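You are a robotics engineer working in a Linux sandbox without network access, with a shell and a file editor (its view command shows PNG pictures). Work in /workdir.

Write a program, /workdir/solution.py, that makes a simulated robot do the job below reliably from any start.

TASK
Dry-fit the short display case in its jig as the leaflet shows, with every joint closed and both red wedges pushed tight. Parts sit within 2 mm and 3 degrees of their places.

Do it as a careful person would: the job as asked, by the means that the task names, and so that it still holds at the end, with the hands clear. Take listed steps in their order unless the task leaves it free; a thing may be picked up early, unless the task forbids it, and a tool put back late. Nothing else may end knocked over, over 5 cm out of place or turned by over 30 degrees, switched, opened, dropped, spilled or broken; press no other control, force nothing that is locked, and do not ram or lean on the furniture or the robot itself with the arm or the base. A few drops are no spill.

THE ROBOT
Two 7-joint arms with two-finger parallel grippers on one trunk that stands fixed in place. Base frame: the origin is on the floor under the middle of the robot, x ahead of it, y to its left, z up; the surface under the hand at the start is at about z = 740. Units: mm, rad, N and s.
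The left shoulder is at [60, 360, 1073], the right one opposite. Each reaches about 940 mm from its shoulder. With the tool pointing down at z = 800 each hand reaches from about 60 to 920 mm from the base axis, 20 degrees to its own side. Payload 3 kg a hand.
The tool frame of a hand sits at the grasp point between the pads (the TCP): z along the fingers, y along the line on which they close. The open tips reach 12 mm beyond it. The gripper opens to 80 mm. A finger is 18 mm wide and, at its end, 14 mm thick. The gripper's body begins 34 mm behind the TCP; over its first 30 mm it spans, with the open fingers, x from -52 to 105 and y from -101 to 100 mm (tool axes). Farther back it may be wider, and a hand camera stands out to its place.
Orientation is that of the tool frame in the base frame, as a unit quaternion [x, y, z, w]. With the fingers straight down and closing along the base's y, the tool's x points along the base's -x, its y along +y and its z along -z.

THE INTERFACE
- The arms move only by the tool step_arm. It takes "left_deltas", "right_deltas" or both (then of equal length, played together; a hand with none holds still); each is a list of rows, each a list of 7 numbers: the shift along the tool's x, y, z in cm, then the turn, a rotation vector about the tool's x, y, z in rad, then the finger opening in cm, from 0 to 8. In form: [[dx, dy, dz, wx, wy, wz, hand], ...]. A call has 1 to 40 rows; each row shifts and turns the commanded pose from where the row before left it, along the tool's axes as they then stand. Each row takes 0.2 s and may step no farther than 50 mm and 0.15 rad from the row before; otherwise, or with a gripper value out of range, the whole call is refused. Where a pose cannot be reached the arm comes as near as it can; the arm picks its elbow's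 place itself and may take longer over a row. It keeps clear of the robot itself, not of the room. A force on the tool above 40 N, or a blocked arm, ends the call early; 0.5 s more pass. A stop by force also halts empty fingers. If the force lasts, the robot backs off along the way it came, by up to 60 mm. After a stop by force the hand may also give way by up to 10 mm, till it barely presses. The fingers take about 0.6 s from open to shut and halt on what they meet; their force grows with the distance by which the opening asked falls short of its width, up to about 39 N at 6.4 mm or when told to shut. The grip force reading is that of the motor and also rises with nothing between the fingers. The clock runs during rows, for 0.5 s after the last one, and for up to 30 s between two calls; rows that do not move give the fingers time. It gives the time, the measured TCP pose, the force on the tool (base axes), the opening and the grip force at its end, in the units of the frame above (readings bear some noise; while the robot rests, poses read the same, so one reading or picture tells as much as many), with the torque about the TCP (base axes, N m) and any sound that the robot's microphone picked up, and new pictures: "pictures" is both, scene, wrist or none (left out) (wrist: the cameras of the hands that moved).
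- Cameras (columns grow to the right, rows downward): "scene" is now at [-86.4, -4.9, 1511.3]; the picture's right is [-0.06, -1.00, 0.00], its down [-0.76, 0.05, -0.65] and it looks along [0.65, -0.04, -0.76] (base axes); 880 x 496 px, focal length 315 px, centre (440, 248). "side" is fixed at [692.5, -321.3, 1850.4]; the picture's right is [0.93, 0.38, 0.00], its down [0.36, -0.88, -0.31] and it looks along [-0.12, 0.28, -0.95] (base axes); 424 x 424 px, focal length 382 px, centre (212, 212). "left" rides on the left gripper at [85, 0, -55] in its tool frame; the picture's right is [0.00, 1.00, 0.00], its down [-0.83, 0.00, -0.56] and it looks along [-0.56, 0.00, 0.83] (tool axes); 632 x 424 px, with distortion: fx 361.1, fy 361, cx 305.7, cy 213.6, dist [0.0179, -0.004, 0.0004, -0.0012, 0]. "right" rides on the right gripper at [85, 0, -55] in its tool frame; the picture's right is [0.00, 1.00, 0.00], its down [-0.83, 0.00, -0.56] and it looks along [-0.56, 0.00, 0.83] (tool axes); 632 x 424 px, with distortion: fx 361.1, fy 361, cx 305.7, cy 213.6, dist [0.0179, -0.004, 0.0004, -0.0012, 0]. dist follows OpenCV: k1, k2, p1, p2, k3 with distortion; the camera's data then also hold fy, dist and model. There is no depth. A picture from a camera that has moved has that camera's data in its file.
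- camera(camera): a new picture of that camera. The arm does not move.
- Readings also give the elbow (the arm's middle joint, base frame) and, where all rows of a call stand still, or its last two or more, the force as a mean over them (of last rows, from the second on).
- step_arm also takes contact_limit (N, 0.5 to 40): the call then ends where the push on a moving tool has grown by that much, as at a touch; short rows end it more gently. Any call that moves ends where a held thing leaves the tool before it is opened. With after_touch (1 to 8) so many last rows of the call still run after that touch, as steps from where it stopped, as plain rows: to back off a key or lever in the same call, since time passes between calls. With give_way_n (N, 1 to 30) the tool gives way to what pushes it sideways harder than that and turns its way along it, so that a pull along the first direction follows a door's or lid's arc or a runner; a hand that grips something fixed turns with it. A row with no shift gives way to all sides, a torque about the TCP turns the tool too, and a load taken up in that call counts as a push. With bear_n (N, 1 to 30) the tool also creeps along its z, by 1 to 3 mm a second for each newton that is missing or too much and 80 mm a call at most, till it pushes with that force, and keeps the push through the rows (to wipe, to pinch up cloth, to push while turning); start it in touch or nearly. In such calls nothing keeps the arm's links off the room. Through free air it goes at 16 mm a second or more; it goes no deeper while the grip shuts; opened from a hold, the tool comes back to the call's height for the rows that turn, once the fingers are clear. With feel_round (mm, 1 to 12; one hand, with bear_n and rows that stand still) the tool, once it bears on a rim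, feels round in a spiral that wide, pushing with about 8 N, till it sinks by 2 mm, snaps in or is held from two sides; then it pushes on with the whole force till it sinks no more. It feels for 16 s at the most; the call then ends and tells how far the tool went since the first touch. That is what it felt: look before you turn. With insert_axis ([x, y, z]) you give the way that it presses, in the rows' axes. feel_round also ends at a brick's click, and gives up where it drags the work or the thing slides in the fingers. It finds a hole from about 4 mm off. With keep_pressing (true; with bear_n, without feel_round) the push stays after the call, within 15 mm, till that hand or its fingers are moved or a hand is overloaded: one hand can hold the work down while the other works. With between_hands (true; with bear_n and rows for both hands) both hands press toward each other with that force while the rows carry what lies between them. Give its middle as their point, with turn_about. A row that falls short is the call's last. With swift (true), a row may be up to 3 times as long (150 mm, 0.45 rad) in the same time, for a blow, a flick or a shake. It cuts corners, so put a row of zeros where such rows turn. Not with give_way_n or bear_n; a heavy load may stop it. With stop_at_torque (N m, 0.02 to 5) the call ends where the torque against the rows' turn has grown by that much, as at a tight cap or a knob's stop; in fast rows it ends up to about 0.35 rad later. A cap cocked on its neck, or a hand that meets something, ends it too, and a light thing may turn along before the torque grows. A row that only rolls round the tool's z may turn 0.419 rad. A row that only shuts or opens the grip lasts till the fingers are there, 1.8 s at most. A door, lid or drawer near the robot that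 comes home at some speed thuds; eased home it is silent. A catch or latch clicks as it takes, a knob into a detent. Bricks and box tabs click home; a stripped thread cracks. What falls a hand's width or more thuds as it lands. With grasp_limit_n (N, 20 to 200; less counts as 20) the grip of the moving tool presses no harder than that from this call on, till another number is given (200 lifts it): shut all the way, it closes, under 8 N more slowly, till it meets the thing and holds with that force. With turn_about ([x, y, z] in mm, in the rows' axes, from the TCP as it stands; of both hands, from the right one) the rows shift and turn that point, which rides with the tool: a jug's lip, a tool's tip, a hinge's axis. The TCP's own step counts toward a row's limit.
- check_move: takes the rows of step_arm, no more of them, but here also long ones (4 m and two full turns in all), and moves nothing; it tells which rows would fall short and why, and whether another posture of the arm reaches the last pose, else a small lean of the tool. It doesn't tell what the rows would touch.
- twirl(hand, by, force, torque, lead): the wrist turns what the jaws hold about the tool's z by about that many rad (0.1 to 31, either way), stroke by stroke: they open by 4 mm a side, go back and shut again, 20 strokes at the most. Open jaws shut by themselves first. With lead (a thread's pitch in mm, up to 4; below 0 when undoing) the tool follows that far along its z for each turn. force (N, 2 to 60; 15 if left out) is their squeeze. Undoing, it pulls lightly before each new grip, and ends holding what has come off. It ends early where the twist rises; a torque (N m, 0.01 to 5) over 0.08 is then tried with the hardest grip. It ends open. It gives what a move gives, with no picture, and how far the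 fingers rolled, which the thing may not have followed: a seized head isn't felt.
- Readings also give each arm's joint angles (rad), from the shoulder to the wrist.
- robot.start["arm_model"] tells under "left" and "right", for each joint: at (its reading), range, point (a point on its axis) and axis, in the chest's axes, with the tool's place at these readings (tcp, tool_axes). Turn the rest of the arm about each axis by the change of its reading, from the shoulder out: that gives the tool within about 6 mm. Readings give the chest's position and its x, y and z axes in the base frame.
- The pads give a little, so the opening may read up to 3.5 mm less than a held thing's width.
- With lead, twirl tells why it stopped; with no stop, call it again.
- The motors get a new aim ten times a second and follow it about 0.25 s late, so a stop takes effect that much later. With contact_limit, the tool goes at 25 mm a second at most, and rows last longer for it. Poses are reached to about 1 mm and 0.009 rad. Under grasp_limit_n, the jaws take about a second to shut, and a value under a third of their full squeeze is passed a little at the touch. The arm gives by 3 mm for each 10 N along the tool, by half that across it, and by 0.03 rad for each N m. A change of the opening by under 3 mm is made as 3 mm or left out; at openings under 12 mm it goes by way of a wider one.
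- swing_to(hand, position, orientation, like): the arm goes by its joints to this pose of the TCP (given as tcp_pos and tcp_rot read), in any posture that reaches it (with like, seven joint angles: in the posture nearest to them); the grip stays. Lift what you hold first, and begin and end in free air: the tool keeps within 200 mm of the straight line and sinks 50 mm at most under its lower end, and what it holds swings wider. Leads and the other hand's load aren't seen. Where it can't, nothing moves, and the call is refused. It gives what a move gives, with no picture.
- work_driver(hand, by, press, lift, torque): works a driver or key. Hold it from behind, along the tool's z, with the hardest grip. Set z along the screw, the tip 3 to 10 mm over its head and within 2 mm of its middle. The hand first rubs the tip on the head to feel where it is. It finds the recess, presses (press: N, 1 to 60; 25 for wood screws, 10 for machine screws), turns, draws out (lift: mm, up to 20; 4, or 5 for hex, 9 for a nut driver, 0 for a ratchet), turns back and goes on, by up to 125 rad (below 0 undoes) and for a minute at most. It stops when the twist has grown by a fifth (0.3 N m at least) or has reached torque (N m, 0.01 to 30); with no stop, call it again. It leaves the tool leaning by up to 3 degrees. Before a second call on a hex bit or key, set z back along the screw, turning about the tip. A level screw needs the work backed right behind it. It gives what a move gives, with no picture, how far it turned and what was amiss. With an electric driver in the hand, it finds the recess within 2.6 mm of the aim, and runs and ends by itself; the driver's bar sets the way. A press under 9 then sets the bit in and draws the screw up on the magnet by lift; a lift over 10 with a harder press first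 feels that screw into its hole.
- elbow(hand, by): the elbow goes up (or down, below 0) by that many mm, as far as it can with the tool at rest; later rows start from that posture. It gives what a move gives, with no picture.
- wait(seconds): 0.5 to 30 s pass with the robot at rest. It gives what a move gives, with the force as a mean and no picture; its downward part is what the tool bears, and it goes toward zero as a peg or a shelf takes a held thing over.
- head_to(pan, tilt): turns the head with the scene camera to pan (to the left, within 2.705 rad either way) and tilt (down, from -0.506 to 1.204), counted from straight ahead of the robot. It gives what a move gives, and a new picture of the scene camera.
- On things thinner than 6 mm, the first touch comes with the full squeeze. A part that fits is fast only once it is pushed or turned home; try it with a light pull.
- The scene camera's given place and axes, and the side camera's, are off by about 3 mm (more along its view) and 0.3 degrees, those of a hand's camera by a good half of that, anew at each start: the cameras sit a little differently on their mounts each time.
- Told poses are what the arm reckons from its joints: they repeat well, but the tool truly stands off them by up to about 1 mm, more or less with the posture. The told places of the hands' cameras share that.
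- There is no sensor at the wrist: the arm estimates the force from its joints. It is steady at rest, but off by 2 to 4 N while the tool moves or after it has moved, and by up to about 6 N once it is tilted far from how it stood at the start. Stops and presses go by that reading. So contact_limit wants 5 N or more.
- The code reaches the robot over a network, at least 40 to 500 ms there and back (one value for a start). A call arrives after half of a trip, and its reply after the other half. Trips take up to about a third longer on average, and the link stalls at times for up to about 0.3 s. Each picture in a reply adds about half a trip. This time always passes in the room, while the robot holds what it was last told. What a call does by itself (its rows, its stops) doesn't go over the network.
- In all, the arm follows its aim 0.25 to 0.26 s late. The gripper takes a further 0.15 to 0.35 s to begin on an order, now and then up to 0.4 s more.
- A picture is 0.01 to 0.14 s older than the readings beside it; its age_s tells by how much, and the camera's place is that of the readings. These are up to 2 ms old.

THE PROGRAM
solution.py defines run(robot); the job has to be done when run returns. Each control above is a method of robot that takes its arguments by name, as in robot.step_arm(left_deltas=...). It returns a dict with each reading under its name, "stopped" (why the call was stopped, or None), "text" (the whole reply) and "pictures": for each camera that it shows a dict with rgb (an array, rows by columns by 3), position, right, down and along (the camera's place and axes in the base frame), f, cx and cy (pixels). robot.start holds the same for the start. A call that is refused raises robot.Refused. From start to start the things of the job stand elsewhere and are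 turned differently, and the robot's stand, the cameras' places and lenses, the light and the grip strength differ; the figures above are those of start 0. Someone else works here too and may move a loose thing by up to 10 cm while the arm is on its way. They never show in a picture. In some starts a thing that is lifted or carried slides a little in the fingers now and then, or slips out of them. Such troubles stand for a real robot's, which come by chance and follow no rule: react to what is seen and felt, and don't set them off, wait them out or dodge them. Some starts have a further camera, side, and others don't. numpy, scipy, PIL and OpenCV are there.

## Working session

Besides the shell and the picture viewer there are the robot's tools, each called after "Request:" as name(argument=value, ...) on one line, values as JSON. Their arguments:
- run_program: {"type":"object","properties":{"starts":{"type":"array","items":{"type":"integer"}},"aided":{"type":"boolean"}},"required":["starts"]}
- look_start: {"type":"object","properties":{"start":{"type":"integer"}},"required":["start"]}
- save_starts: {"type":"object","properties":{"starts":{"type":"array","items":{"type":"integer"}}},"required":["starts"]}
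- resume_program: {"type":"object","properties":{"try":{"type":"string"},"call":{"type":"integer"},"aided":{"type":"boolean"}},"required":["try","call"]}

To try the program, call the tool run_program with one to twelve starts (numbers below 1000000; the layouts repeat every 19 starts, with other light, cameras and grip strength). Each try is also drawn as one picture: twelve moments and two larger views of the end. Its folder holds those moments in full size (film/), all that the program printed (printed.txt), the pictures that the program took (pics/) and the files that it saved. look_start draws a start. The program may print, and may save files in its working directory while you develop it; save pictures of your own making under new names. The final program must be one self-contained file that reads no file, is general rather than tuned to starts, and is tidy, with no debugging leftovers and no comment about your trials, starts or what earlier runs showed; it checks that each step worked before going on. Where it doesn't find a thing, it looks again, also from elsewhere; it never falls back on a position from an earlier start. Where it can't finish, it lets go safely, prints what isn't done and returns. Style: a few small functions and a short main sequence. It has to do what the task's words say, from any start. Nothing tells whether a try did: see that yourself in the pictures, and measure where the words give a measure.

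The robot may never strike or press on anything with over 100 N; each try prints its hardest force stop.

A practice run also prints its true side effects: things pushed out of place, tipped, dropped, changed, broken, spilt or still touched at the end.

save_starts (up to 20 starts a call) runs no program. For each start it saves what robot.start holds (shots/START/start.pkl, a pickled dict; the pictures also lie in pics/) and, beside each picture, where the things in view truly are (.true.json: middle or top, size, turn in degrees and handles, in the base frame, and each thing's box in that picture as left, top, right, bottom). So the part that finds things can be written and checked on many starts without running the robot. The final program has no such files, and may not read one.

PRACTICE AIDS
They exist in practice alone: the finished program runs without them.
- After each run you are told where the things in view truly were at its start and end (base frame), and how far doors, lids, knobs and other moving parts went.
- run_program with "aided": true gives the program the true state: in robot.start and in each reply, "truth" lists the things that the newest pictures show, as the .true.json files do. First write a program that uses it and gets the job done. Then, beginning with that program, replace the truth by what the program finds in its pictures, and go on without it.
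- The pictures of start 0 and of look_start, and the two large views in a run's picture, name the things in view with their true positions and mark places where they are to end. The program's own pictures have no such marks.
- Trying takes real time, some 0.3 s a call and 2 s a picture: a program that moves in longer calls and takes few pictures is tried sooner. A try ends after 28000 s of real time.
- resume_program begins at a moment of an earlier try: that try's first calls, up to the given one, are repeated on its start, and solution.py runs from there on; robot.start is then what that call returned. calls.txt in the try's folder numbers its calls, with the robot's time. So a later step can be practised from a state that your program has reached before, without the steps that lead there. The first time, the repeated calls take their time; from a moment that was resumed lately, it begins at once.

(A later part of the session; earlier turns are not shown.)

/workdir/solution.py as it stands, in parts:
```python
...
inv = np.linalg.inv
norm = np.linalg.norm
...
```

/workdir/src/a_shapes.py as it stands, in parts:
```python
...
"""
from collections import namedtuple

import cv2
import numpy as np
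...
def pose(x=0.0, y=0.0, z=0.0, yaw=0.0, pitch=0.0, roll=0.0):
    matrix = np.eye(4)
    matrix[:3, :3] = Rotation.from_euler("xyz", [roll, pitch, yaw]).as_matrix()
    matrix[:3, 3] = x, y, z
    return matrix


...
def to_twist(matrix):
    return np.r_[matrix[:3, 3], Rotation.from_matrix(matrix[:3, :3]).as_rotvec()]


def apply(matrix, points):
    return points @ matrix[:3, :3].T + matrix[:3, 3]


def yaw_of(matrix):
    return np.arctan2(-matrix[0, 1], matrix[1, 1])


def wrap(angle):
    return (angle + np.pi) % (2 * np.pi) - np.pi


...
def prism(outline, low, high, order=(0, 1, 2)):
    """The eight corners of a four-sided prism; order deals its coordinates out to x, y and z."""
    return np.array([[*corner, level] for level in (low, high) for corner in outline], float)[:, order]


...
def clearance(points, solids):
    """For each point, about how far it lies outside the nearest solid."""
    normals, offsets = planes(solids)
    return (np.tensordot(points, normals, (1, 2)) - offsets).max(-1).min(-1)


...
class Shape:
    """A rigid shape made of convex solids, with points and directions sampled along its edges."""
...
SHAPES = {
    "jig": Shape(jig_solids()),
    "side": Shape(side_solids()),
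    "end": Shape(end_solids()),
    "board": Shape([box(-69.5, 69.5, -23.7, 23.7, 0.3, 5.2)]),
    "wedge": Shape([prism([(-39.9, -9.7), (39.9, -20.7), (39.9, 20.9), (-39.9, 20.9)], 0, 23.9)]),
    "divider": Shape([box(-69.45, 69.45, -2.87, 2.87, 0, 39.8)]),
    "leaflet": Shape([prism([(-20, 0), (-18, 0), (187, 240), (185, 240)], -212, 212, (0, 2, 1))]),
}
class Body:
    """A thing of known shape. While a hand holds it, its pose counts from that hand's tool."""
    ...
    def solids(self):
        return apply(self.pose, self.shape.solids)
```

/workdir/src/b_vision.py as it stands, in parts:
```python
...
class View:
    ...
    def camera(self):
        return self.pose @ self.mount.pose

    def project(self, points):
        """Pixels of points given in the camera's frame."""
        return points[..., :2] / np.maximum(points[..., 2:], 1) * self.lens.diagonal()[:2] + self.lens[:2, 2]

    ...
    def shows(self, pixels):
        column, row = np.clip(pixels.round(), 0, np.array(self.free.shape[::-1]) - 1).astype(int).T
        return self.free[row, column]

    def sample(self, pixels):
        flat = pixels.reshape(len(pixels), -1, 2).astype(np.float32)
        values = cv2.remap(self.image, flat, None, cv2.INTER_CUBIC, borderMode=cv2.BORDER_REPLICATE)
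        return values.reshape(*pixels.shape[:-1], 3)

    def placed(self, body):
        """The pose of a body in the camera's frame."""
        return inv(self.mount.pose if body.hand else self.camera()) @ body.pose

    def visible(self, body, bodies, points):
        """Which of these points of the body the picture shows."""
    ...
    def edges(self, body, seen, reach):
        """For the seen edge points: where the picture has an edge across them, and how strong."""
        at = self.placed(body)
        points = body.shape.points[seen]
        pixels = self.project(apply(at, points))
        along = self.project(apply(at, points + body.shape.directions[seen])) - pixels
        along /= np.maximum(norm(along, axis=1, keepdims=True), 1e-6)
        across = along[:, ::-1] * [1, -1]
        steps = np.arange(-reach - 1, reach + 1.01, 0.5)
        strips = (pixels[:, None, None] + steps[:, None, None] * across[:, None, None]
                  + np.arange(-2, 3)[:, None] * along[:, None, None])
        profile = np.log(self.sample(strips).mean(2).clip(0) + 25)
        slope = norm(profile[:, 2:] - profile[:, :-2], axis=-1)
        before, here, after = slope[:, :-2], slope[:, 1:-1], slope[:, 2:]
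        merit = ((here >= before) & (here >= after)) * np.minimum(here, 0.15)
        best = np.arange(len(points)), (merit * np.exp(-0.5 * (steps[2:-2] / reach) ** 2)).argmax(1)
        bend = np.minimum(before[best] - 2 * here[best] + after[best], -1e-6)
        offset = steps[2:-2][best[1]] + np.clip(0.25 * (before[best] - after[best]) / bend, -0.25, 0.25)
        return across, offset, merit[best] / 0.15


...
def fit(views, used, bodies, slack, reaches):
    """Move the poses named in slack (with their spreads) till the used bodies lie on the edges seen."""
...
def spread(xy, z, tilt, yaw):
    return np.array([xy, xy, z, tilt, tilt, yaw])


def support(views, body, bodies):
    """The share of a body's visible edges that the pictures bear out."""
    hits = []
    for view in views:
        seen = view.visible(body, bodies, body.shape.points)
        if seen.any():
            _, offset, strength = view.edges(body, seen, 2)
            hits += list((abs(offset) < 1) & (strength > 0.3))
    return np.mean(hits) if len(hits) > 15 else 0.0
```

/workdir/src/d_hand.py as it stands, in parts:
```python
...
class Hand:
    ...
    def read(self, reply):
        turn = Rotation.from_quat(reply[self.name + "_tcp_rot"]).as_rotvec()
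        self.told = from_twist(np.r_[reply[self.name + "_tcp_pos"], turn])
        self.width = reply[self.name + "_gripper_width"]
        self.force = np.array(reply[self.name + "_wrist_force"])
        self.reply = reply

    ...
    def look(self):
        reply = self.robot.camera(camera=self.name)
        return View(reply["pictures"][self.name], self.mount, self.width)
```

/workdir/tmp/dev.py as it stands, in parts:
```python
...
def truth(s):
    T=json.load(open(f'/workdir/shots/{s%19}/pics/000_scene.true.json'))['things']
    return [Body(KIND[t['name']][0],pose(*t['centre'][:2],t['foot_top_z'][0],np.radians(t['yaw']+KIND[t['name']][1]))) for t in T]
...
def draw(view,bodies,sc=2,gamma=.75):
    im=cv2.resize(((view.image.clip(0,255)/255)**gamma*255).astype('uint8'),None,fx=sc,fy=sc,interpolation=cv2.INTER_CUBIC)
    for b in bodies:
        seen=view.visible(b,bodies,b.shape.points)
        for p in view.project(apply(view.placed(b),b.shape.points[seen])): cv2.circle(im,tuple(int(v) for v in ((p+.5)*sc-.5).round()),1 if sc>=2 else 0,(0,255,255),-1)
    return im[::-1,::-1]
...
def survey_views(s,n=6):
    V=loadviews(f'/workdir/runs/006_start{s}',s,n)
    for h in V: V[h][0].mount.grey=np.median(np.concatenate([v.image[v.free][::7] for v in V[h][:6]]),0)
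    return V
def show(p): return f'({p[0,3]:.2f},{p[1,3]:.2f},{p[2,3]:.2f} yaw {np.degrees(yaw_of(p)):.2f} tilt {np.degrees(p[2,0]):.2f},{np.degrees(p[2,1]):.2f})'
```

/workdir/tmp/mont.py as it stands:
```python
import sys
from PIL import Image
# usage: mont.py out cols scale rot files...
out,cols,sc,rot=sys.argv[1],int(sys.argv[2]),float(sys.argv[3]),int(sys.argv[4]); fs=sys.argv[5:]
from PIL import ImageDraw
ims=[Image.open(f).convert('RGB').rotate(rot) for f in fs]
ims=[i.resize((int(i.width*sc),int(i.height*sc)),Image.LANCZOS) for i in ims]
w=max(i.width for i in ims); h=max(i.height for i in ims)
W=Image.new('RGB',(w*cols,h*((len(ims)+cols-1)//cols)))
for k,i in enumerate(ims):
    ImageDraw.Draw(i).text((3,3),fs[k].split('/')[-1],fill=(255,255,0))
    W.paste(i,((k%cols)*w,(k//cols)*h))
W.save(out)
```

View /workdir/tmp/a.png

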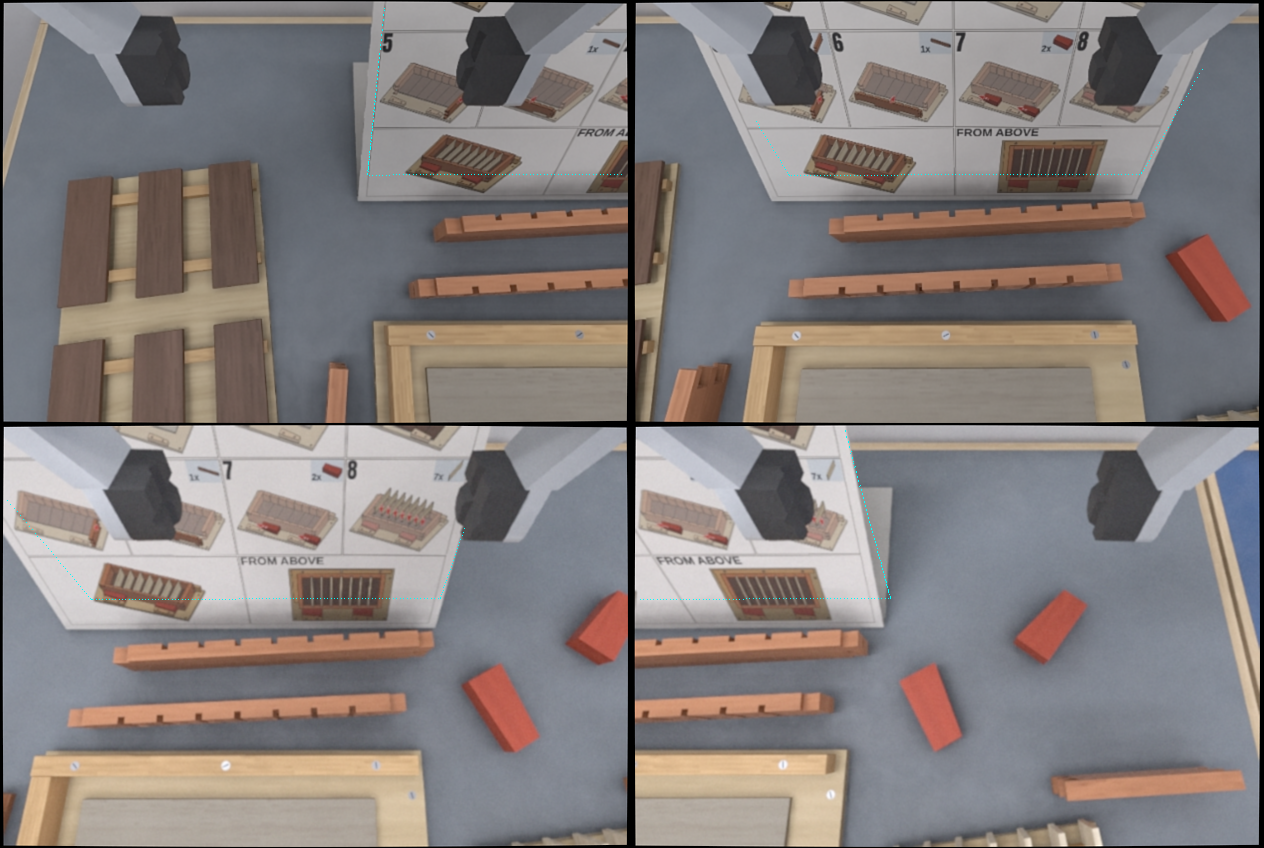

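```bash
cd /workdir; cat > tmp/t3.py <<'E'
exec(open('/workdir/tmp/dev.py').read())
V=survey_views(7); L4,L5,R3,R4=V['left'][4],V['left'][5],V['right'][3],V['right'][4]
def tri(*obs):
    A=np.zeros((3,3));b=np.zeros(3)
    for v,x,y in obs:
        c=v.camera(); d=c[:3,:3]@inv(v.lens)@[631-x,423-y,1]; d/=norm(d); P=np.eye(3)-np.outer(d,d); A+=P; b+=P@c[:3,3]
    return np.linalg.solve(A,b)
print(tri((L4,359,201),(L5,141,201),(R3,67,206)))
print(tri((L5,508,200),(R3,443,204),(R4,252,202)))
print(tri((L5,323,128),(R3,239,132)))
print(tri((L5,323,30),(R3,221,37)))
print(tri((L4,479,30),(L5,182,30)))
E
python tmp/t3.py
```

```text
[722.47 312.01 748.33]
[ 720.83 -107.12  752.52]
[765.32 102.36 835.25]
[805.65 101.71 911.33]
[828.49 220.71 890.43]
```

```bash
cd /workdir; python - <<'E'
s=open('src/a_shapes.py').read()
s=s.replace('''Shape([prism([(-20, 0), (-18, 0), (187, 240), (185, 240)], -212, 212, (0, 2, 1))])''','''Shape([prism([(0, 6), (2, 6), (143, 273), (141, 273)], -210, 210, (0, 2, 1))])''')
open('src/a_shapes.py','w').write(s)
E
cat > src/c_find.py <<'E'

# ---------------------------------------------------------------- finding things

TABLE = 740.0
NEAR_RIGHT, FAR_LEFT = (280, -650), (1080, 850)
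CELL = 2.0

# A tint is red over green, green over blue and brightness, against the table's grey, with their leeways.
CHERRY = (0.47, 0.38, 0.13), (0.13, 0.15, 0.45)
WALNUT = (0.30, 0.19, -0.37), (0.13, 0.14, 0.45)
MAPLE = (0.09, 0.17, 0.65), (0.13, 0.17, 0.3)
RED = (0.96, 0.29, -0.26), (0.3, 0.25, 0.6)
GREY = (0.05, 0.10, 0.25), (0.12, 0.14, 0.6)
WHITE = (0.02, 0.03, 0.65), (0.12, 0.14, 0.42)

# The face looked for: its tint and size, and its height over the table and over the thing's origin.
Look = namedtuple("Look", "count tint size level top")
LOOKS = {
    "jig": Look(1, GREY, (116, 282), 18, 6),
    "side": Look(2, CHERRY, (320, 16), 52, 52),
    "end": Look(2, CHERRY, (160, 16), 52, 52),
    "board": Look(6, WALNUT, (139, 47), 21.2, 5.2),
    "wedge": Look(2, RED, (80, 40), 24, 24),
    "divider": Look(7, MAPLE, (139, 6), 49, 39.8),
}


def tinted(view, tint):
    """For each pixel, from 0 to 1: how well it has this tint."""
    red, green, blue = cv2.split(np.log(view.image.clip(2) / view.mount.grey))
    wanted, leeway = np.float32(tint)
    error = ((cv2.merge([red - green, green - blue, (red + green + blue) / 3]) - wanted) / leeway) ** 2
    return 1 / (1 + error.sum(-1) ** 2)


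def tint_map(views, tint, corner, shape):
    """A map of a level plane, rows along x and columns along y: how well it has the tint in the views."""
    total, count = np.zeros((2, *shape), np.float32)
    for view in views:
        warp = view.lens @ (inv(view.camera()) @ pose(*corner))[:3, [1, 0, 3]] * [CELL, CELL, 1]
        like, shown = (cv2.warpPerspective(np.float32(layer), warp, shape[::-1], flags=cv2.WARP_INVERSE_MAP | 1)
                       for layer in (tinted(view, tint), view.free))
        depth = np.add.outer(warp[2, 1] * np.arange(shape[0]), warp[2, 0] * np.arange(shape[1])) + warp[2, 2]
        weight = shown * (depth > 50) * (100 / depth.clip(50)) ** 3
        total += weight * like
        count += weight
    return total / np.maximum(count, 1e-9)


def template(size, yaw):
    """Weights that sum to one over a turned rectangle and to minus one over a rim round it."""
    half = np.ceil((norm(size) / 2 + 14) / CELL)
    x, y = np.mgrid[-half:half + 1, -half:half + 1] * CELL
    gap = np.maximum(abs(x * np.cos(yaw) + y * np.sin(yaw)) - size[0] / 2,
                     abs(y * np.cos(yaw) - x * np.sin(yaw)) - size[1] / 2)
    top, rim = gap < 0, (gap > 2) & (gap < 12)
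    return np.float32(top / top.sum() - rim / rim.sum())


def candidates(views, look):
    """Poses at which such a thing seems to stand, the likeliest first."""
    corner = np.r_[NEAR_RIGHT, TABLE + look.level]
    like = tint_map(views, look.tint, corner, tuple(int(span / CELL) for span in np.subtract(FAR_LEFT, NEAR_RIGHT)))
    yaws = np.radians(np.arange(-90, 90, 3))
    scores = np.array([cv2.filter2D(like, -1, template(look.size, yaw), borderType=cv2.BORDER_CONSTANT)
                       for yaw in yaws])
    best = scores.max(0)
    peaks = np.argwhere((best >= cv2.dilate(best, np.ones((15, 15)))) & (best > 0.2))
    for row, column in sorted(peaks, key=lambda peak: -best[tuple(peak)])[:look.count + 12]:
        yield pose(*corner + [CELL * row, CELL * column, -look.top], yaws[scores[:, row, column].argmax()])


def clearest(views, body, count):
    """The views that show the most of a body, in the most detail."""
    def worth(view):
        local = apply(view.placed(body), body.shape.points)
        return (view.shows(view.project(local)) / local[:, 2].clip(50) ** 2).sum()

    return sorted(views, key=worth, reverse=True)[:count]


def settle(views, kind, at, others):
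    """Fit a thing either way round near this pose; gives the better one, and its support."""
    options = []
    for turn in (0, np.pi)[:1 if kind in ("board", "divider") else 2]:
        body = Body(kind, at @ pose(yaw=turn))
        slack = {body: spread(6, 0.7, 0.004, 0.1), **{view: spread(1, 0.5, 0.001, 0.001) for view in views}}
        first = [view.pose for view in views]
        fit(views, [body], others + [body], slack, (6, 5, 4, 3, 2, 2))
        options.append((body, support(views, body, others + [body])))
        for view, was in zip(views, first):
            view.pose = was
    return max(options, key=lambda option: option[1])


def overlap(body, other):
    core = (body.shape.low + body.shape.high) / 2 + (body.shape.high - body.shape.low) * [[-0.3, 0, 0], [0, 0, 0], [0.3, 0, 0]]
    return clearance(apply(body.pose, core), other.solids()).min() < 1


def find(views, kind, count, known):
    """Up to so many things of a kind that the views bear out, apart from the known bodies."""
    found = []
    for at in candidates(views, LOOKS[kind]):
        guess = Body(kind, at)
        if len(found) < count and not any(overlap(guess, other) for other in known + found):
            body, score = settle(clearest(views, guess, 4), kind, at, known + found)
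            body.score = score
            if score > 0.45:
                found.append(body)
            else:
                print('      rej', kind, show(body.pose), round(score, 2))
    return found


def find_leaflet(views, jig):
    """The leaflet's pose behind the jig: white inside its foot and flanks, and not white outside."""
    corners = SHAPES["leaflet"].solids[0]
    foot, up = (corners[0] + corners[4]) / 2, corners[3] - corners[0]
    border = ([(0, y, 0.02, 0) for y in np.linspace(-200, 200, 15)]
              + [(rise, 210 * side, 0, -6 * side) for rise in np.linspace(0.05, 0.65, 10) for side in (-1, 1)])
    pairs = np.array([[foot + (rise + sign * rise_in) * up + [0, y + sign * y_in, 0] for sign in (1, -1)]
                      for rise, y, rise_in, y_in in border])
    trials = [jig.pose @ pose(x, y, TABLE - jig.pose[2, 3], yaw) for x in range(110, 400, 6)
              for y in range(-150, 151, 6) for yaw in np.radians(range(-12, 13, 3))]
    points = np.array([apply(trial, pairs) for trial in trials], np.float32)
    score = 0
    for view in views:
        pixels = view.project(apply(np.float32(inv(view.camera())), points))
        white = view.sample(pixels, np.where(view.free, tinted(view, WHITE), np.nan))
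        score += np.nansum(white[:, :, 0, 0] - white[:, :, 1, 0], 1)
    return Body("leaflet", trials[np.argmax(score)])
E
python - <<'E'
s=open('/workdir/src/b_vision.py').read()
s=s.replace('''    def sample(self, pixels):
        flat = pixels.reshape(len(pixels), -1, 2).astype(np.float32)
        values = cv2.remap(self.image, flat, None, cv2.INTER_CUBIC, borderMode=cv2.BORDER_REPLICATE)
        return values.reshape(*pixels.shape[:-1], 3)
''','''    @staticmethod
    def sample(pixels, image):
        flat = pixels.reshape(len(pixels), -1, 2).astype(np.float32)
        values = cv2.remap(image, flat, None, cv2.INTER_CUBIC, borderMode=cv2.BORDER_REPLICATE)
        return values.reshape(*pixels.shape[:-1], -1)
''').replace("self.sample(strips)","self.sample(strips, self.image)")
open('/workdir/src/b_vision.py','w').write(s)
E
cat > tmp/t2.py <<'E'
exec(open('/workdir/tmp/dev.py').read())
ims=[]
for s in map(int,sys.argv[1:]):
    V=survey_views(s); views=V['left']+V['right']; t=time.time(); T=truth(s)
    known=find(views,'jig',1,[]); print(s,'jig',show(known[0].pose),round(known[0].score,2),round(time.time()-t,1))
    known.append(find_leaflet(views,known[0])); print('   leaflet',show(known[1].pose),round(time.time()-t,1))
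    for kind in ('side','end','wedge','board','divider'):
        f=find(views,kind,LOOKS[kind].count,known); known+=f; res=[]
        for b in f:
            o=min((o for o in T if o.kind==kind),key=lambda o:norm(o.pose[:2,3]-b.pose[:2,3])); d=norm(o.pose[:2,3]-b.pose[:2,3])
            a=np.degrees(wrap(yaw_of(o.pose)-yaw_of(b.pose)))
            if kind in('board','divider'): a=(a+90)%180-90
            res.append(f'{d:.0f}/{a:.0f}[{b.score:.2f}]')
        print('   ',kind,len(f),*res,round(time.time()-t,1))
    pickle.dump([(b.kind,b.pose) for b in known],open(f'tmp/world{s}.pkl','wb'))
    Image.fromarray(np.hstack([draw(V['left'][5],known,1)])).save(f'tmp/w{s}.png')
E
export OMP_NUM_THREADS=1 OPENBLAS_NUM_THREADS=1; (python tmp/t2.py 1 2 3 5 6 7 > tmp/o1.txt 2>&1 &  python tmp/t2.py 9 12 14 15 16 17 > tmp/o2.txt 2>&1; wait); cat tmp/o1.txt tmp/o2.txt; python tmp/mont.py tmp/a.png 3 0.8 0 tmp/w{1,2,3,5,6,7,9,12,14,15,16,17}.png
```

```text
1 jig (540.73,61.93,752.02 yaw 0.01 tilt 0.07,-0.05) 0.93 5.7
   leaflet (806.74,85.99,740.29 yaw 6.01 tilt 0.06,-0.05) 10.7
    side 2 2/-0[0.85] 3/-0[0.83] 16.9
    end 2 3/0[0.91] 1/-0[0.90] 22.3
    wedge 2 3/0[0.92] 2/5[0.57] 28.9
    board 6 2/-0[0.97] 1/-0[0.98] 1/-0[1.00] 1/-0[0.99] 1/-0[0.96] 1/-0[0.97] 33.5
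      rej divider (363.30,552.86,749.12 yaw -90.11 tilt -0.00,-0.01) 0.26
    divider 7 87/-0[0.97] 3/-0[0.96] 57/-0[0.96] 3/-0[0.97] 3/-0[0.92] 3/-0[0.84] 27/-0[0.95] 39.3
2 jig (638.10,59.57,753.50 yaw -0.08 tilt -0.00,-0.02) 0.87 4.9
   leaflet (880.24,161.22,739.96 yaw 2.92 tilt -0.00,-0.02) 11.9
    side 2 2/0[0.85] 2/1[0.83] 18.1
    end 2 3/0[0.93] 2/0[0.91] 23.1
    wedge 2 4/1[0.98] 4/-0[0.97] 29.0
    board 6 2/0[0.84] 2/0[0.81] 2/0[0.87] 1/0[0.93] 2/0[0.87] 2/0[0.83] 33.3
    divider 7 4/0[0.93] 89/0[0.97] 3/0[0.92] 59/0[0.92] 3/0[0.92] 4/0[0.93] 30/0[0.92] 38.7
3 jig (538.75,108.41,753.66 yaw -0.15 tilt 0.23,0.01) 0.85 5.4
   leaflet (822.83,119.68,741.16 yaw -0.15 tilt 0.23,0.01) 10.9
    side 2 3/0[0.94] 2/-0[0.96] 16.5
    end 2 3/0[0.85] 3/0[0.87] 22.0
    wedge 2 3/0[0.98] 2/4[0.63] 27.8
    board 6 2/1[0.89] 2/1[0.98] 3/0[0.88] 3/0[0.92] 1/1[0.92] 2/0[0.94] 32.1
      rej divider (360.19,600.75,749.21 yaw -90.11 tilt 0.00,0.00) 0.24
      rej divider (360.26,620.69,749.23 yaw -90.06 tilt 0.00,0.00) 0.24
    divider 7 3/1[0.89] 93/1[0.94] 3/1[0.96] 3/1[0.96] 63/1[0.97] 3/1[0.88] 33/1[0.96] 37.9
5 jig (589.62,59.26,751.18 yaw 0.02 tilt 0.14,-0.20) 0.92 5.6
   leaflet (855.64,71.32,740.61 yaw 0.02 tilt 0.14,-0.20) 12.0
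    side 2 1/0[0.85] 1/0[0.92] 16.9
    end 2 1/0[0.81] 1/-0[0.84] 21.9
    wedge 2 2/1[0.78] 3/4[0.58] 27.4
    board 6 3/-0[0.96] 2/-0[0.94] 2/-0[0.87] 3/-0[0.97] 2/-0[0.92] 3/-0[0.93] 31.8
    divider 7 90/-0[0.95] 1/-0[0.90] 60/-0[0.93] 1/-0[0.90] 2/-0[0.96] 1/-0[0.94] 30/-0[0.92] 39.0
6 jig (537.99,108.65,752.78 yaw -0.03 tilt 0.14,0.01) 0.89 6.2
   leaflet (810.01,84.53,740.65 yaw -0.03 tilt 0.14,0.01) 15.2
    side 2 2/0[0.82] 0/-0[0.86] 22.5
    end 2 2/-0[0.86] 1/-0[0.89] 27.9
    wedge 2 2/4[0.52] 2/2[0.85] 33.2
    board 6 4/0[0.91] 4/0[0.95] 3/-0[0.99] 3/-0[0.96] 4/-0[0.96] 3/-0[0.94] 38.0
    divider 7 1/0[0.91] 91/0[0.92] 1/0[0.93] 1/0[0.96] 1/0[0.93] 61/0[0.91] 31/0[0.93] 44.4
7 jig (490.40,112.90,750.67 yaw -0.02 tilt -0.05,0.27) 0.88 4.2
   leaflet (726.39,106.87,739.77 yaw -0.02 tilt -0.05,0.27) 10.8
    side 2 1/0[0.81] 4/0[0.73] 16.9
    end 2 6/-0[0.83] 3/-0[0.92] 21.5
    wedge 2 6/4[0.57] 5/1[0.82] 27.6
    board 6 3/-0[0.96] 4/-0[0.99] 3/-0[0.98] 2/-0[0.91] 3/-0[0.99] 4/-0[0.92] 32.4
      rej divider (425.05,721.58,749.21 yaw 0.03 tilt 0.00,-0.00) 0.37
      rej divider (568.01,721.97,749.41 yaw 0.08 tilt 0.01,0.02) 0.38
    divider 7 85/-0[0.96] 6/-0[0.94] 55/-0[0.95] 6/-0[0.95] 6/0[0.80] 5/-0[0.86] 25/0[0.96] 38.2
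9 jig (638.24,8.82,752.38 yaw 0.09 tilt 0.03,0.03) 0.87 5.5
   leaflet (922.27,-2.74,740.12 yaw 0.09 tilt 0.03,0.03) 12.6
    side 2 3/-0[0.91] 2/0[0.96] 18.1
    end 2 1/-0[0.86] 3/-1[0.93] 24.4
    wedge 2 2/0[0.96] 3/1[0.95] 31.1
    board 6 2/-0[0.84] 2/-0[0.97] 1/-0[0.84] 2/-0[0.95] 1/-0[0.96] 2/-0[0.97] 37.6
      rej divider (541.07,-591.08,749.19 yaw 0.07 tilt 0.00,-0.00) 0.17
      rej divider (577.61,-591.95,749.22 yaw -0.91 tilt 0.00,-0.00) 0.19
      rej divider (512.20,-590.03,749.19 yaw 0.22 tilt 0.04,-0.00) 0.38
    divider 7 225/-86[0.62] 62/-0[0.98] 32/-0[0.96] 3/-0[0.98] 3/-0[0.98] 3/-0[0.96] 92/-0[0.99] 44.5
12 jig (640.93,108.30,751.21 yaw -0.04 tilt 0.12,-0.05) 0.92 5.5
   leaflet (918.95,96.08,740.58 yaw -0.04 tilt 0.12,-0.05) 11.6
    side 2 2/0[0.95] 3/0[0.88] 17.1
    end 2 3/0[0.91] 2/0[0.84] 23.0
    wedge 2 3/0[0.94] 1/-1[0.97] 29.1
    board 6 3/-0[0.95] 3/-0[0.96] 3/-0[0.92] 2/-0[0.97] 3/-0[0.98] 2/-0[0.93] 34.4
      rej divider (584.63,718.24,749.41 yaw 0.04 tilt 0.01,0.02) 0.33
    divider 7 386/-90[0.63] 705/90[0.67] 2/0[0.92] 2/-0[0.88] 1/0[0.91] 91/0[0.90] 2/0[0.95] 40.0
14 jig (590.33,61.56,752.85 yaw -0.02 tilt 0.07,0.08) 0.93 4.4
   leaflet (856.35,85.48,740.38 yaw -6.02 tilt 0.07,0.08) 9.3
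    side 2 1/-0[0.77] 2/0[0.85] 15.6
    end 2 2/0[0.87] 2/0[0.87] 20.8
    wedge 2 2/1[0.90] 1/-0[0.92] 26.9
    board 6 2/0[0.98] 2/0[0.98] 2/0[0.94] 1/0[0.96] 2/0[0.87] 2/0[0.89] 31.6
    divider 7 89/0[0.85] 2/0[0.91] 2/0[0.92] 2/0[0.87] 59/0[0.81] 29/0[0.98] 2/0[0.93] 37.9
15 jig (589.12,110.13,751.93 yaw -0.00 tilt 0.04,-0.13) 0.96 5.7
   leaflet (861.14,164.08,740.07 yaw -0.00 tilt 0.04,-0.13) 11.3
    side 2 1/0[0.92] 1/-0[0.98] 17.5
    end 2 2/0[0.92] 1/0[0.87] 22.1
    wedge 2 1/0[0.98] 2/0[0.96] 27.4
    board 6 2/-0[0.98] 2/-0[0.99] 2/-0[0.99] 2/-0[0.97] 2/-0[0.98] 2/-0[0.95] 33.0
      rej divider (582.04,721.69,749.49 yaw -0.08 tilt 0.02,0.03) 0.39
    divider 7 91/0[0.94] 61/0[0.94] 32/0[0.95] 1/0[0.96] 2/0[0.95] 2/0[0.89] 2/0[0.95] 39.2
16 jig (539.22,159.75,752.23 yaw 0.10 tilt 0.15,0.05) 0.91 4.5
   leaflet (811.30,136.24,740.71 yaw 3.10 tilt 0.16,0.05) 9.3
    side 2 1/0[0.84] 0/-0[0.97] 15.6
    end 2 1/-0[0.87] 0/-0[0.83] 20.8
    wedge 2 1/0[0.98] 1/-0[0.96] 26.9
    board 6 1/-1[0.95] 1/-1[0.99] 1/-1[0.98] 1/-1[0.90] 1/-1[0.97] 1/-1[0.97] 31.3
    divider 7 90/0[0.95] 60/0[0.90] 0/0[0.86] 1/0[0.90] 31/0[0.91] 1/0[0.96] 0/0[0.92] 37.8
17 jig (639.52,7.96,750.08 yaw -0.15 tilt 0.11,-0.15) 0.87 4.7
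   leaflet (875.56,13.30,740.43 yaw -6.15 tilt 0.12,-0.14) 9.9
    side 2 2/0[0.84] 4/180[0.66] 15.9
    end 2 2/0[0.90] 4/-0[0.66] 21.1
    wedge 2 4/0[0.96] 3/0[0.96] 27.5
    board 6 3/-0[0.77] 2/-0[0.97] 3/-0[0.91] 3/-0[0.85] 3/-0[0.89] 3/-0[0.92] 32.1
      rej divider (451.11,510.65,749.16 yaw -89.91 tilt -0.00,0.02) 0.26
    divider 7 92/0[0.82] 62/-0[0.98] 2/0[0.91] 2/0[0.90] 32/0[0.92] 2/0[0.93] 2/-0[0.94] 37.6
```

View /workdir/tmp/a.png

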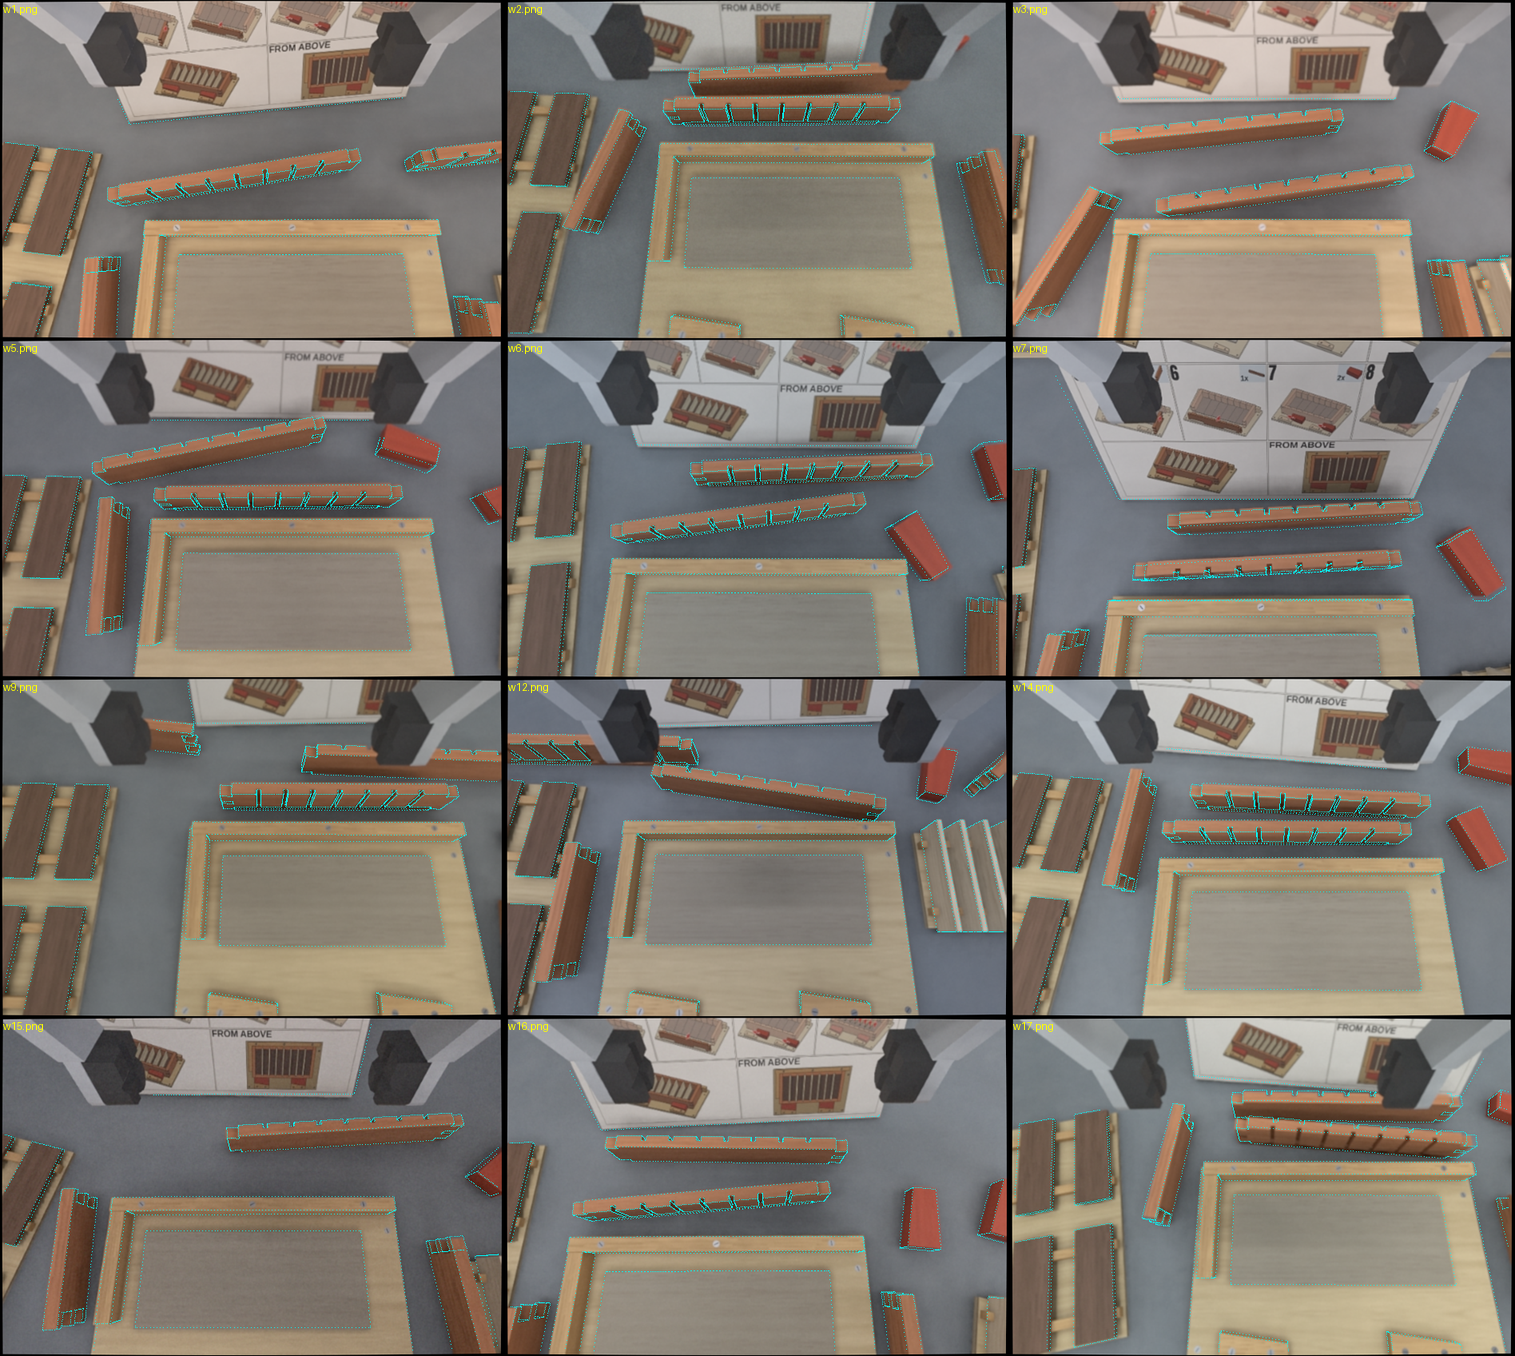

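```bash
cd /workdir; python - <<'E'
s=open('src/c_find.py').read()
a=s.index('def settle'); b=s.index('def find_leaflet')
s=s[:a]+'''def settle(views, kind, at, others):
    """Fit a thing near this pose, whichever way round suits the views; gives it with its support."""
    turns = {"board": [0], "divider": [0], "wedge": [0, 0.1, np.pi, np.pi + 0.1]}.get(kind, [0, np.pi])
    options = []
    for turn in turns:
        body, loose = Body(kind, at @ pose(yaw=turn)), [copy(view) for view in views]
        slack = {body: spread(6, 0.7, 0.004, 0.1), **{view: spread(0.5, 0.5, 0.001, 0.001) for view in loose}}
        fit(loose, [body], others + [body], slack, (7, 5, 4, 3, 2, 2))
        options.append((support(loose, body, others + [body]), body))
    return max(options, key=lambda option: option[0])


def overlap(body, other):
    """Whether a body's middle line runs through another body."""
    low, high = body.shape.low, body.shape.high
    core = (low + high) / 2 + np.outer([-0.3, 0, 0.3], (high - low) * [1, 0, 0])
    return clearance(apply(body.pose, core), other.solids()).min() < 1


def find(views, kind, count, known):
    """Up to so many things of a kind, the ones that the views bear out best, apart from the known bodies."""
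    found = []
    for at in candidates(views, LOOKS[kind]):
        guess, others = Body(kind, at), known + [body for _, body in found]
        if sum(score > 0.75 for score, _ in found) < count and not any(overlap(guess, other) for other in others):
            score, body = settle(clearest(views, guess, 4), kind, at, others)
            body.score = score
            if score > 0.5:
                found.append((score, body))
    return [body for _, body in sorted(found, key=lambda entry: -entry[0])[:count]]


def calibrate(views, jig):
    """Find how the cameras sit on the hands, and the jig's exact place, from many views of the jig."""
    jig.pose = pose(*jig.pose[:2, 3], TABLE + 12, yaw_of(jig.pose))
    slack = {jig: spread(5, 0.3, 0.0005, 0.03), **{view.mount: spread(2, 2, 0.004, 0.004) for view in views},
             **{view: spread(0.4, 0.4, 0.0007, 0.0007) for view in views}}
    fit(views, [jig], [jig], slack, (8, 6, 5, 4, 3, 2, 2, 2))


'''+s[b:]
open('src/c_find.py','w').write(s)
s=open('src/a_shapes.py').read()
s=s.replace("from collections import namedtuple\n","from collections import namedtuple\nfrom copy import copy\n")
open('src/a_shapes.py','w').write(s)
s=open('tmp/t2.py').read()
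s=s.replace("V=survey_views(s);","V=survey_views(s,9);").replace("    known.append(find_leaflet","    calibrate(views,known[0]); print('   cal',show(known[0].pose),[to_twist(inv(V[h][0].mount.told)@V[h][0].mount.pose)*[1,1,1,1e3,1e3,1e3] for h in V],np.std([to_twist(inv(v.told)@v.pose)*[1,1,1,1e3,1e3,1e3] for v in views],0),round(time.time()-t,1))\n    known.append(find_leaflet")
open('tmp/t2.py','w').write(s)
E
export OMP_NUM_THREADS=1 OPENBLAS_NUM_THREADS=1; (python tmp/t2.py 1 2 3 5 6 7 > tmp/o1.txt 2>&1 &  python tmp/t2.py 9 12 14 15 16 17 > tmp/o2.txt 2>&1; wait); cat tmp/o1.txt tmp/o2.txt | grep -v -e leaflet -e '^[0-9]* jig' -e board
```

```text
   cal (540.80,61.37,752.05 yaw 0.03 tilt 0.02,0.01) [array([-0.67,  0.68,  1.23,  0.15,  1.22, -0.39]), array([-1.41,  0.55, -1.35,  2.39,  0.95,  0.66])] [0.14 0.12 0.16 0.16 0.12 0.13] 6.9
    side 2 2/-0[0.79] 2/180[0.76] 18.4
    end 2 2/-0[0.92] 2/0[0.91] 23.3
    wedge 2 2/1[0.95] 2/0[0.95] 29.0
    divider 7 2/-0[0.97] 88/-0[0.96] 2/-0[0.96] 58/-0[0.95] 28/-0[0.95] 2/-0[0.95] 2/-0[0.89] 38.6
   cal (638.92,59.90,752.06 yaw -0.06 tilt 0.01,0.00) [array([ 0.42, -0.59,  3.27,  1.17,  1.7 , -1.43]), array([ 0.22,  1.48,  0.57, -1.13, -1.76,  0.52])] [0.15 0.17 0.12 0.23 0.2  0.19] 5.1
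    side 2 1/-0[0.87] 1/0[0.85] 16.0
    end 2 1/0[0.92] 1/0[0.92] 20.5
    wedge 2 2/-0[0.99] 2/1[0.98] 27.0
    divider 7 90/0[0.97] 1/0[0.93] 2/0[0.93] 1/0[0.92] 60/0[0.91] 30/0[0.91] 1/0[0.91] 39.7
   cal (539.54,109.05,752.18 yaw 0.00 tilt 0.02,0.01) [array([ 0.69,  1.08,  2.33,  0.96, -0.23, -3.35]), array([ 1.23, -0.63,  0.9 ,  1.03,  1.32, -1.62])] [0.21 0.2  0.12 0.18 0.17 0.11] 7.3
    side 2 2/-0[0.99] 1/-0[0.97] 22.0
    end 2 1/0[0.93] 1/-0[0.85] 27.3
    wedge 2 1/0[0.96] 1/1[0.96] 33.3
    divider 7 61/0[0.97] 31/0[0.96] 1/1[0.96] 1/1[0.95] 91/0[0.94] 2/0[0.94] 1/0[0.89] 43.1
   cal (589.54,59.95,752.05 yaw -0.02 tilt 0.02,-0.00) [array([-0.21, -0.61, -1.87,  0.44,  3.84,  2.33]), array([-1.67,  2.16, -0.53,  3.33,  3.48,  1.75])] [0.14 0.19 0.12 0.15 0.16 0.21] 6.2
    side 2 0/0[0.96] 1/0[0.88] 17.5
    end 2 0/-0[0.86] 1/0[0.82] 21.4
    wedge 2 1/-0[0.95] 1/1[0.87] 26.9
    divider 7 0/-0[0.96] 1/-0[0.95] 90/-0[0.94] 60/-0[0.93] 30/-0[0.92] 0/-0[0.89] 1/-0[0.88] 35.5
   cal (538.43,110.20,752.03 yaw 0.01 tilt 0.01,0.02) [array([ 1.05,  0.52,  0.91, -0.62,  2.24, -1.79]), array([ 0.9 , -1.15,  0.49,  2.63, -1.33,  2.03])] [0.16 0.18 0.14 0.2  0.11 0.09] 5.0
    side 2 1/0[0.92] 1/-0[0.87] 14.8
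    end 2 1/0[0.89] 1/-0[0.85] 19.1
    wedge 2 1/1[0.96] 1/0[0.91] 24.5
    divider 7 1/0[0.95] 1/0[0.94] 30/1[0.93] 1/0[0.93] 90/0[0.92] 1/0[0.91] 60/0[0.91] 34.4
   cal (490.10,110.98,751.58 yaw 0.03 tilt -0.00,0.02) [array([ 0.19, -0.98, -2.43,  1.07, -3.66, -1.42]), array([-2.12,  0.7 ,  1.56, -2.04, -2.78, -2.09])] [0.56 0.13 0.37 0.19 0.53 0.22] 5.4
    side 2 1/0[0.90] 1/0[0.88] 16.5
    end 2 1/-0[0.92] 2/-0[0.83] 20.8
    wedge 2 2/1[0.98] 3/0[0.89] 26.2
    divider 7 88/-0[0.96] 2/-0[0.96] 28/-0[0.95] 58/-0[0.95] 2/-0[0.94] 1/-0[0.86] 2/-0[0.80] 35.8
   cal (639.04,9.65,752.11 yaw 0.04 tilt -0.00,0.00) [array([ 0.48,  0.47,  0.67,  0.85, -1.07, -1.03]), array([ 2.62,  1.26,  0.67,  0.29, -2.59,  1.41])] [0.13 0.13 0.06 0.14 0.13 0.14] 7.5
    side 2 1/0[0.95] 1/0[0.89] 18.6
    end 2 1/-0[0.93] 1/-0[0.86] 23.0
    wedge 2 0/0[0.96] 1/1[0.94] 28.3
    divider 7 90/0[0.99] 60/0[0.98] 1/0[0.98] 1/-0[0.98] 1/-0[0.96] 30/-0[0.96] 1/-0[0.96] 37.5
   cal (640.37,110.25,752.03 yaw 0.02 tilt 0.03,-0.01) [array([ 1.39,  0.05,  0.02,  2.5 ,  2.08, -0.37]), array([ 1.51,  0.48, -2.4 ,  0.68, -0.15, -1.78])] [0.17 0.15 0.13 0.21 0.13 0.14] 5.6
    side 2 1/0[0.96] 0/-0[0.84] 16.5
    end 2 1/0[0.92] 1/0[0.88] 20.7
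    wedge 2 1/-1[0.98] 1/0[0.97] 27.4
    divider 7 0/-0[0.95] 60/-0[0.95] 30/-0[0.94] 0/0[0.91] 90/-0[0.90] 0/-0[0.89] 0/-0[0.88] 39.8
   cal (589.29,61.33,752.12 yaw 0.01 tilt 0.02,0.03) [array([-0.42,  0.02,  0.3 ,  0.25, -0.39,  1.8 ]), array([ 0.78, -1.25,  0.22,  2.05, -1.02, -3.1 ])] [0.17 0.2  0.16 0.21 0.18 0.14] 7.2
    side 2 1/0[0.89] 1/180[0.68] 27.8
    end 2 1/0[0.89] 2/-0[0.87] 33.0
    wedge 2 2/-1[0.96] 1/0[0.92] 38.9
    divider 7 28/0[0.98] 2/0[0.93] 2/0[0.92] 2/0[0.90] 2/0[0.87] 88/0[0.85] 58/0[0.83] 48.5
   cal (590.22,110.79,752.08 yaw -0.00 tilt 0.00,-0.01) [array([-0.79,  1.06,  2.19, -2.39,  1.12, -1.32]), array([ 1.51,  0.28, -2.43,  1.51,  0.03,  2.42])] [0.16 0.21 0.17 0.3  0.14 0.28] 6.2
    side 2 0/-0[0.98] 1/0[0.82] 16.3
    end 2 1/0[0.92] 0/0[0.91] 20.5
    wedge 2 1/0[0.98] 1/0[0.96] 25.9
    divider 7 0/0[0.96] 1/0[0.96] 30/0[0.96] 60/0[0.95] 90/0[0.95] 1/0[0.94] 0/0[0.91] 35.0
   cal (539.19,159.24,751.99 yaw -0.01 tilt 0.01,0.01) [array([ 0.09,  0.32,  0.78,  1.88, -1.83,  3.19]), array([-0.04,  0.67, -1.96,  0.69, -1.82, -1.1 ])] [0.16 0.14 0.12 0.12 0.13 0.16] 5.3
    side 2 0/0[0.97] 1/0[0.92] 15.5
    end 2 1/0[0.96] 1/-0[0.88] 19.9
    wedge 2 1/-0[0.97] 1/0[0.97] 25.6
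    divider 7 1/0[0.95] 91/0[0.94] 1/0[0.92] 31/0[0.91] 61/0[0.91] 1/0[0.87] 1/0[0.86] 35.2
   cal (640.55,9.79,751.86 yaw 0.01 tilt 0.03,0.01) [array([ 0.95,  1.46, -3.46, -1.04,  1.69, -0.09]), array([ 0.26,  2.43, -0.5 ,  3.91,  5.1 , -3.49])] [0.21 0.27 0.09 0.28 0.16 0.12] 5.1
    side 2 1/0[0.89] 1/180[0.77] 16.6
    end 2 1/-0[0.90] 0/-0[0.83] 21.4
    wedge 2 2/-0[0.97] 1/0[0.96] 26.4
    divider 7 59/-0[0.98] 1/-0[0.93] 30/-0[0.92] 1/-0[0.91] 1/-0[0.91] 1/-0[0.89] 89/-0[0.82] 35.4
```

```bash
cd /workdir; python - <<'E'
s=open('src/b_vision.py').read()
a=s.index('def support')
s=s[:a]+'''def matches(views, body, bodies):
    """For each edge point of a body that a view should show: whether it does."""
    hits = [np.zeros(0, bool)]
    for view in views:
        seen = view.visible(body, bodies, body.shape.points)
        if seen.any():
            _, offset, strength = view.edges(body, seen, 2)
            hits.append((abs(offset) < 1) & (strength > 0.3))
    return np.concatenate(hits)


def support(hits):
    return hits.mean() if len(hits) > 15 else 0.0
'''
open('src/b_vision.py','w').write(s)
s=open('src/c_find.py').read()
s=s.replace('''        options.append((support(loose, body, others + [body]), body))
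    return max(options, key=lambda option: option[0])
''','''        options.append((matches(loose, body, others + [body]), body))
    hits, body = max(options, key=lambda option: (option[0] - 0.5).sum())
    body.margin = [(round((o[0] - 0.5).sum()), len(o[0])) for o in options]
    return support(hits), body
''')
open('src/c_find.py','w').write(s)
s=open('tmp/t2.py').read()
s=s.replace("[{b.score:.2f}]'","[{b.score:.2f}]{b.margin if kind in (\"side\",\"end\") else \"\"}'")
open('tmp/t2.py','w').write(s)
E
export OMP_NUM_THREADS=1 OPENBLAS_NUM_THREADS=1; (python tmp/t2.py 1 2 3 5 6 7 > tmp/o1.txt 2>&1 &  python tmp/t2.py 9 12 14 15 16 17 > tmp/o2.txt 2>&1; wait); cat tmp/o1.txt tmp/o2.txt | grep -e side -e ' end' -e Error
```

```text
    side 2 2/-0[0.79][(1100, 3761), (457, 1754)] 5/-0[0.62][(417, 3462), (352, 1369)] 25.4
    end 2 2/-0[0.92][(525, 1248), (360, 1255)] 2/0[0.91][(369, 1182), (491, 1184)] 29.6
    side 2 1/-0[0.87][(-186, 3080), (502, 1366)] 1/0[0.85][(1248, 3528), (372, 1312)] 18.1
    end 2 1/0[0.92][(386, 1104), (477, 1124)] 1/0[0.92][(518, 1226), (387, 1222)] 22.9
    side 2 2/-0[0.99][(-640, 2879), (510, 1041)] 1/-0[0.97][(-372, 3538), (733, 1548)] 17.3
    end 2 1/0[0.93][(362, 1239), (535, 1248)] 1/-0[0.85][(306, 1159), (414, 1171)] 21.9
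    side 2 0/0[0.96][(-365, 3762), (736, 1611)] 1/0[0.88][(1005, 2676), (218, 1033)] 17.0
    end 2 0/-0[0.86][(400, 1107), (284, 1105)] 1/0[0.82][(265, 986), (312, 986)] 20.8
    side 2 1/0[0.92][(1376, 3265), (342, 1292)] 1/-0[0.87][(1458, 3895), (400, 1619)] 17.3
    end 2 1/0[0.89][(396, 1301), (499, 1290)] 1/-0[0.85][(398, 1133), (329, 1146)] 21.4
    side 2 1/0[0.90][(1512, 3784), (314, 1489)] 1/0[0.88][(-732, 3417), (444, 1172)] 16.3
    end 2 1/-0[0.92][(400, 943), (300, 966)] 2/-0[0.83][(383, 1250), (416, 1256)] 21.0
    side 2 1/0[0.95][(648, 1437), (-166, 3130)] 1/0[0.89][(1370, 3505), (390, 1436)] 20.4
    end 2 1/-0[0.93][(444, 1199), (516, 1197)] 1/-0[0.86][(154, 671), (242, 665)] 24.6
    side 2 1/0[0.96][(573, 1250), (-444, 3535)] 0/-0[0.84][(868, 2550), (312, 1117)] 19.8
    end 2 1/0[0.92][(404, 960), (336, 982)] 1/0[0.88][(338, 1087), (422, 1095)] 23.8
    side 2 1/0[0.89][(1070, 2763), (232, 1048)] 1/180[0.68][(266, 1474), (-6, 3799)] 23.9
    end 2 1/0[0.89][(468, 1191), (305, 1206)] 2/-0[0.87][(380, 1032), (352, 1043)] 28.3
    side 2 0/-0[0.98][(-140, 4093), (899, 1870)] 1/0[0.82][(-86, 2227), (390, 1225)] 16.1
    end 2 1/0[0.92][(494, 1168), (426, 1167)] 0/0[0.91][(320, 1172), (474, 1167)] 20.5
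    side 2 0/0[0.97][(-298, 3646), (782, 1657)] 1/0[0.92][(1220, 2909), (316, 1182)] 16.7
    end 2 1/0[0.96][(282, 938), (425, 934)] 1/-0[0.88][(402, 1056), (308, 1051)] 20.7
    side 2 1/0[0.89][(-252, 3300), (532, 1375)] 1/180[0.77][(485, 1814), (415, 3942)] 17.6
    end 2 1/-0[0.90][(404, 1207), (480, 1207)] 0/-0[0.83][(304, 1181), (394, 1196)] 22.1
```

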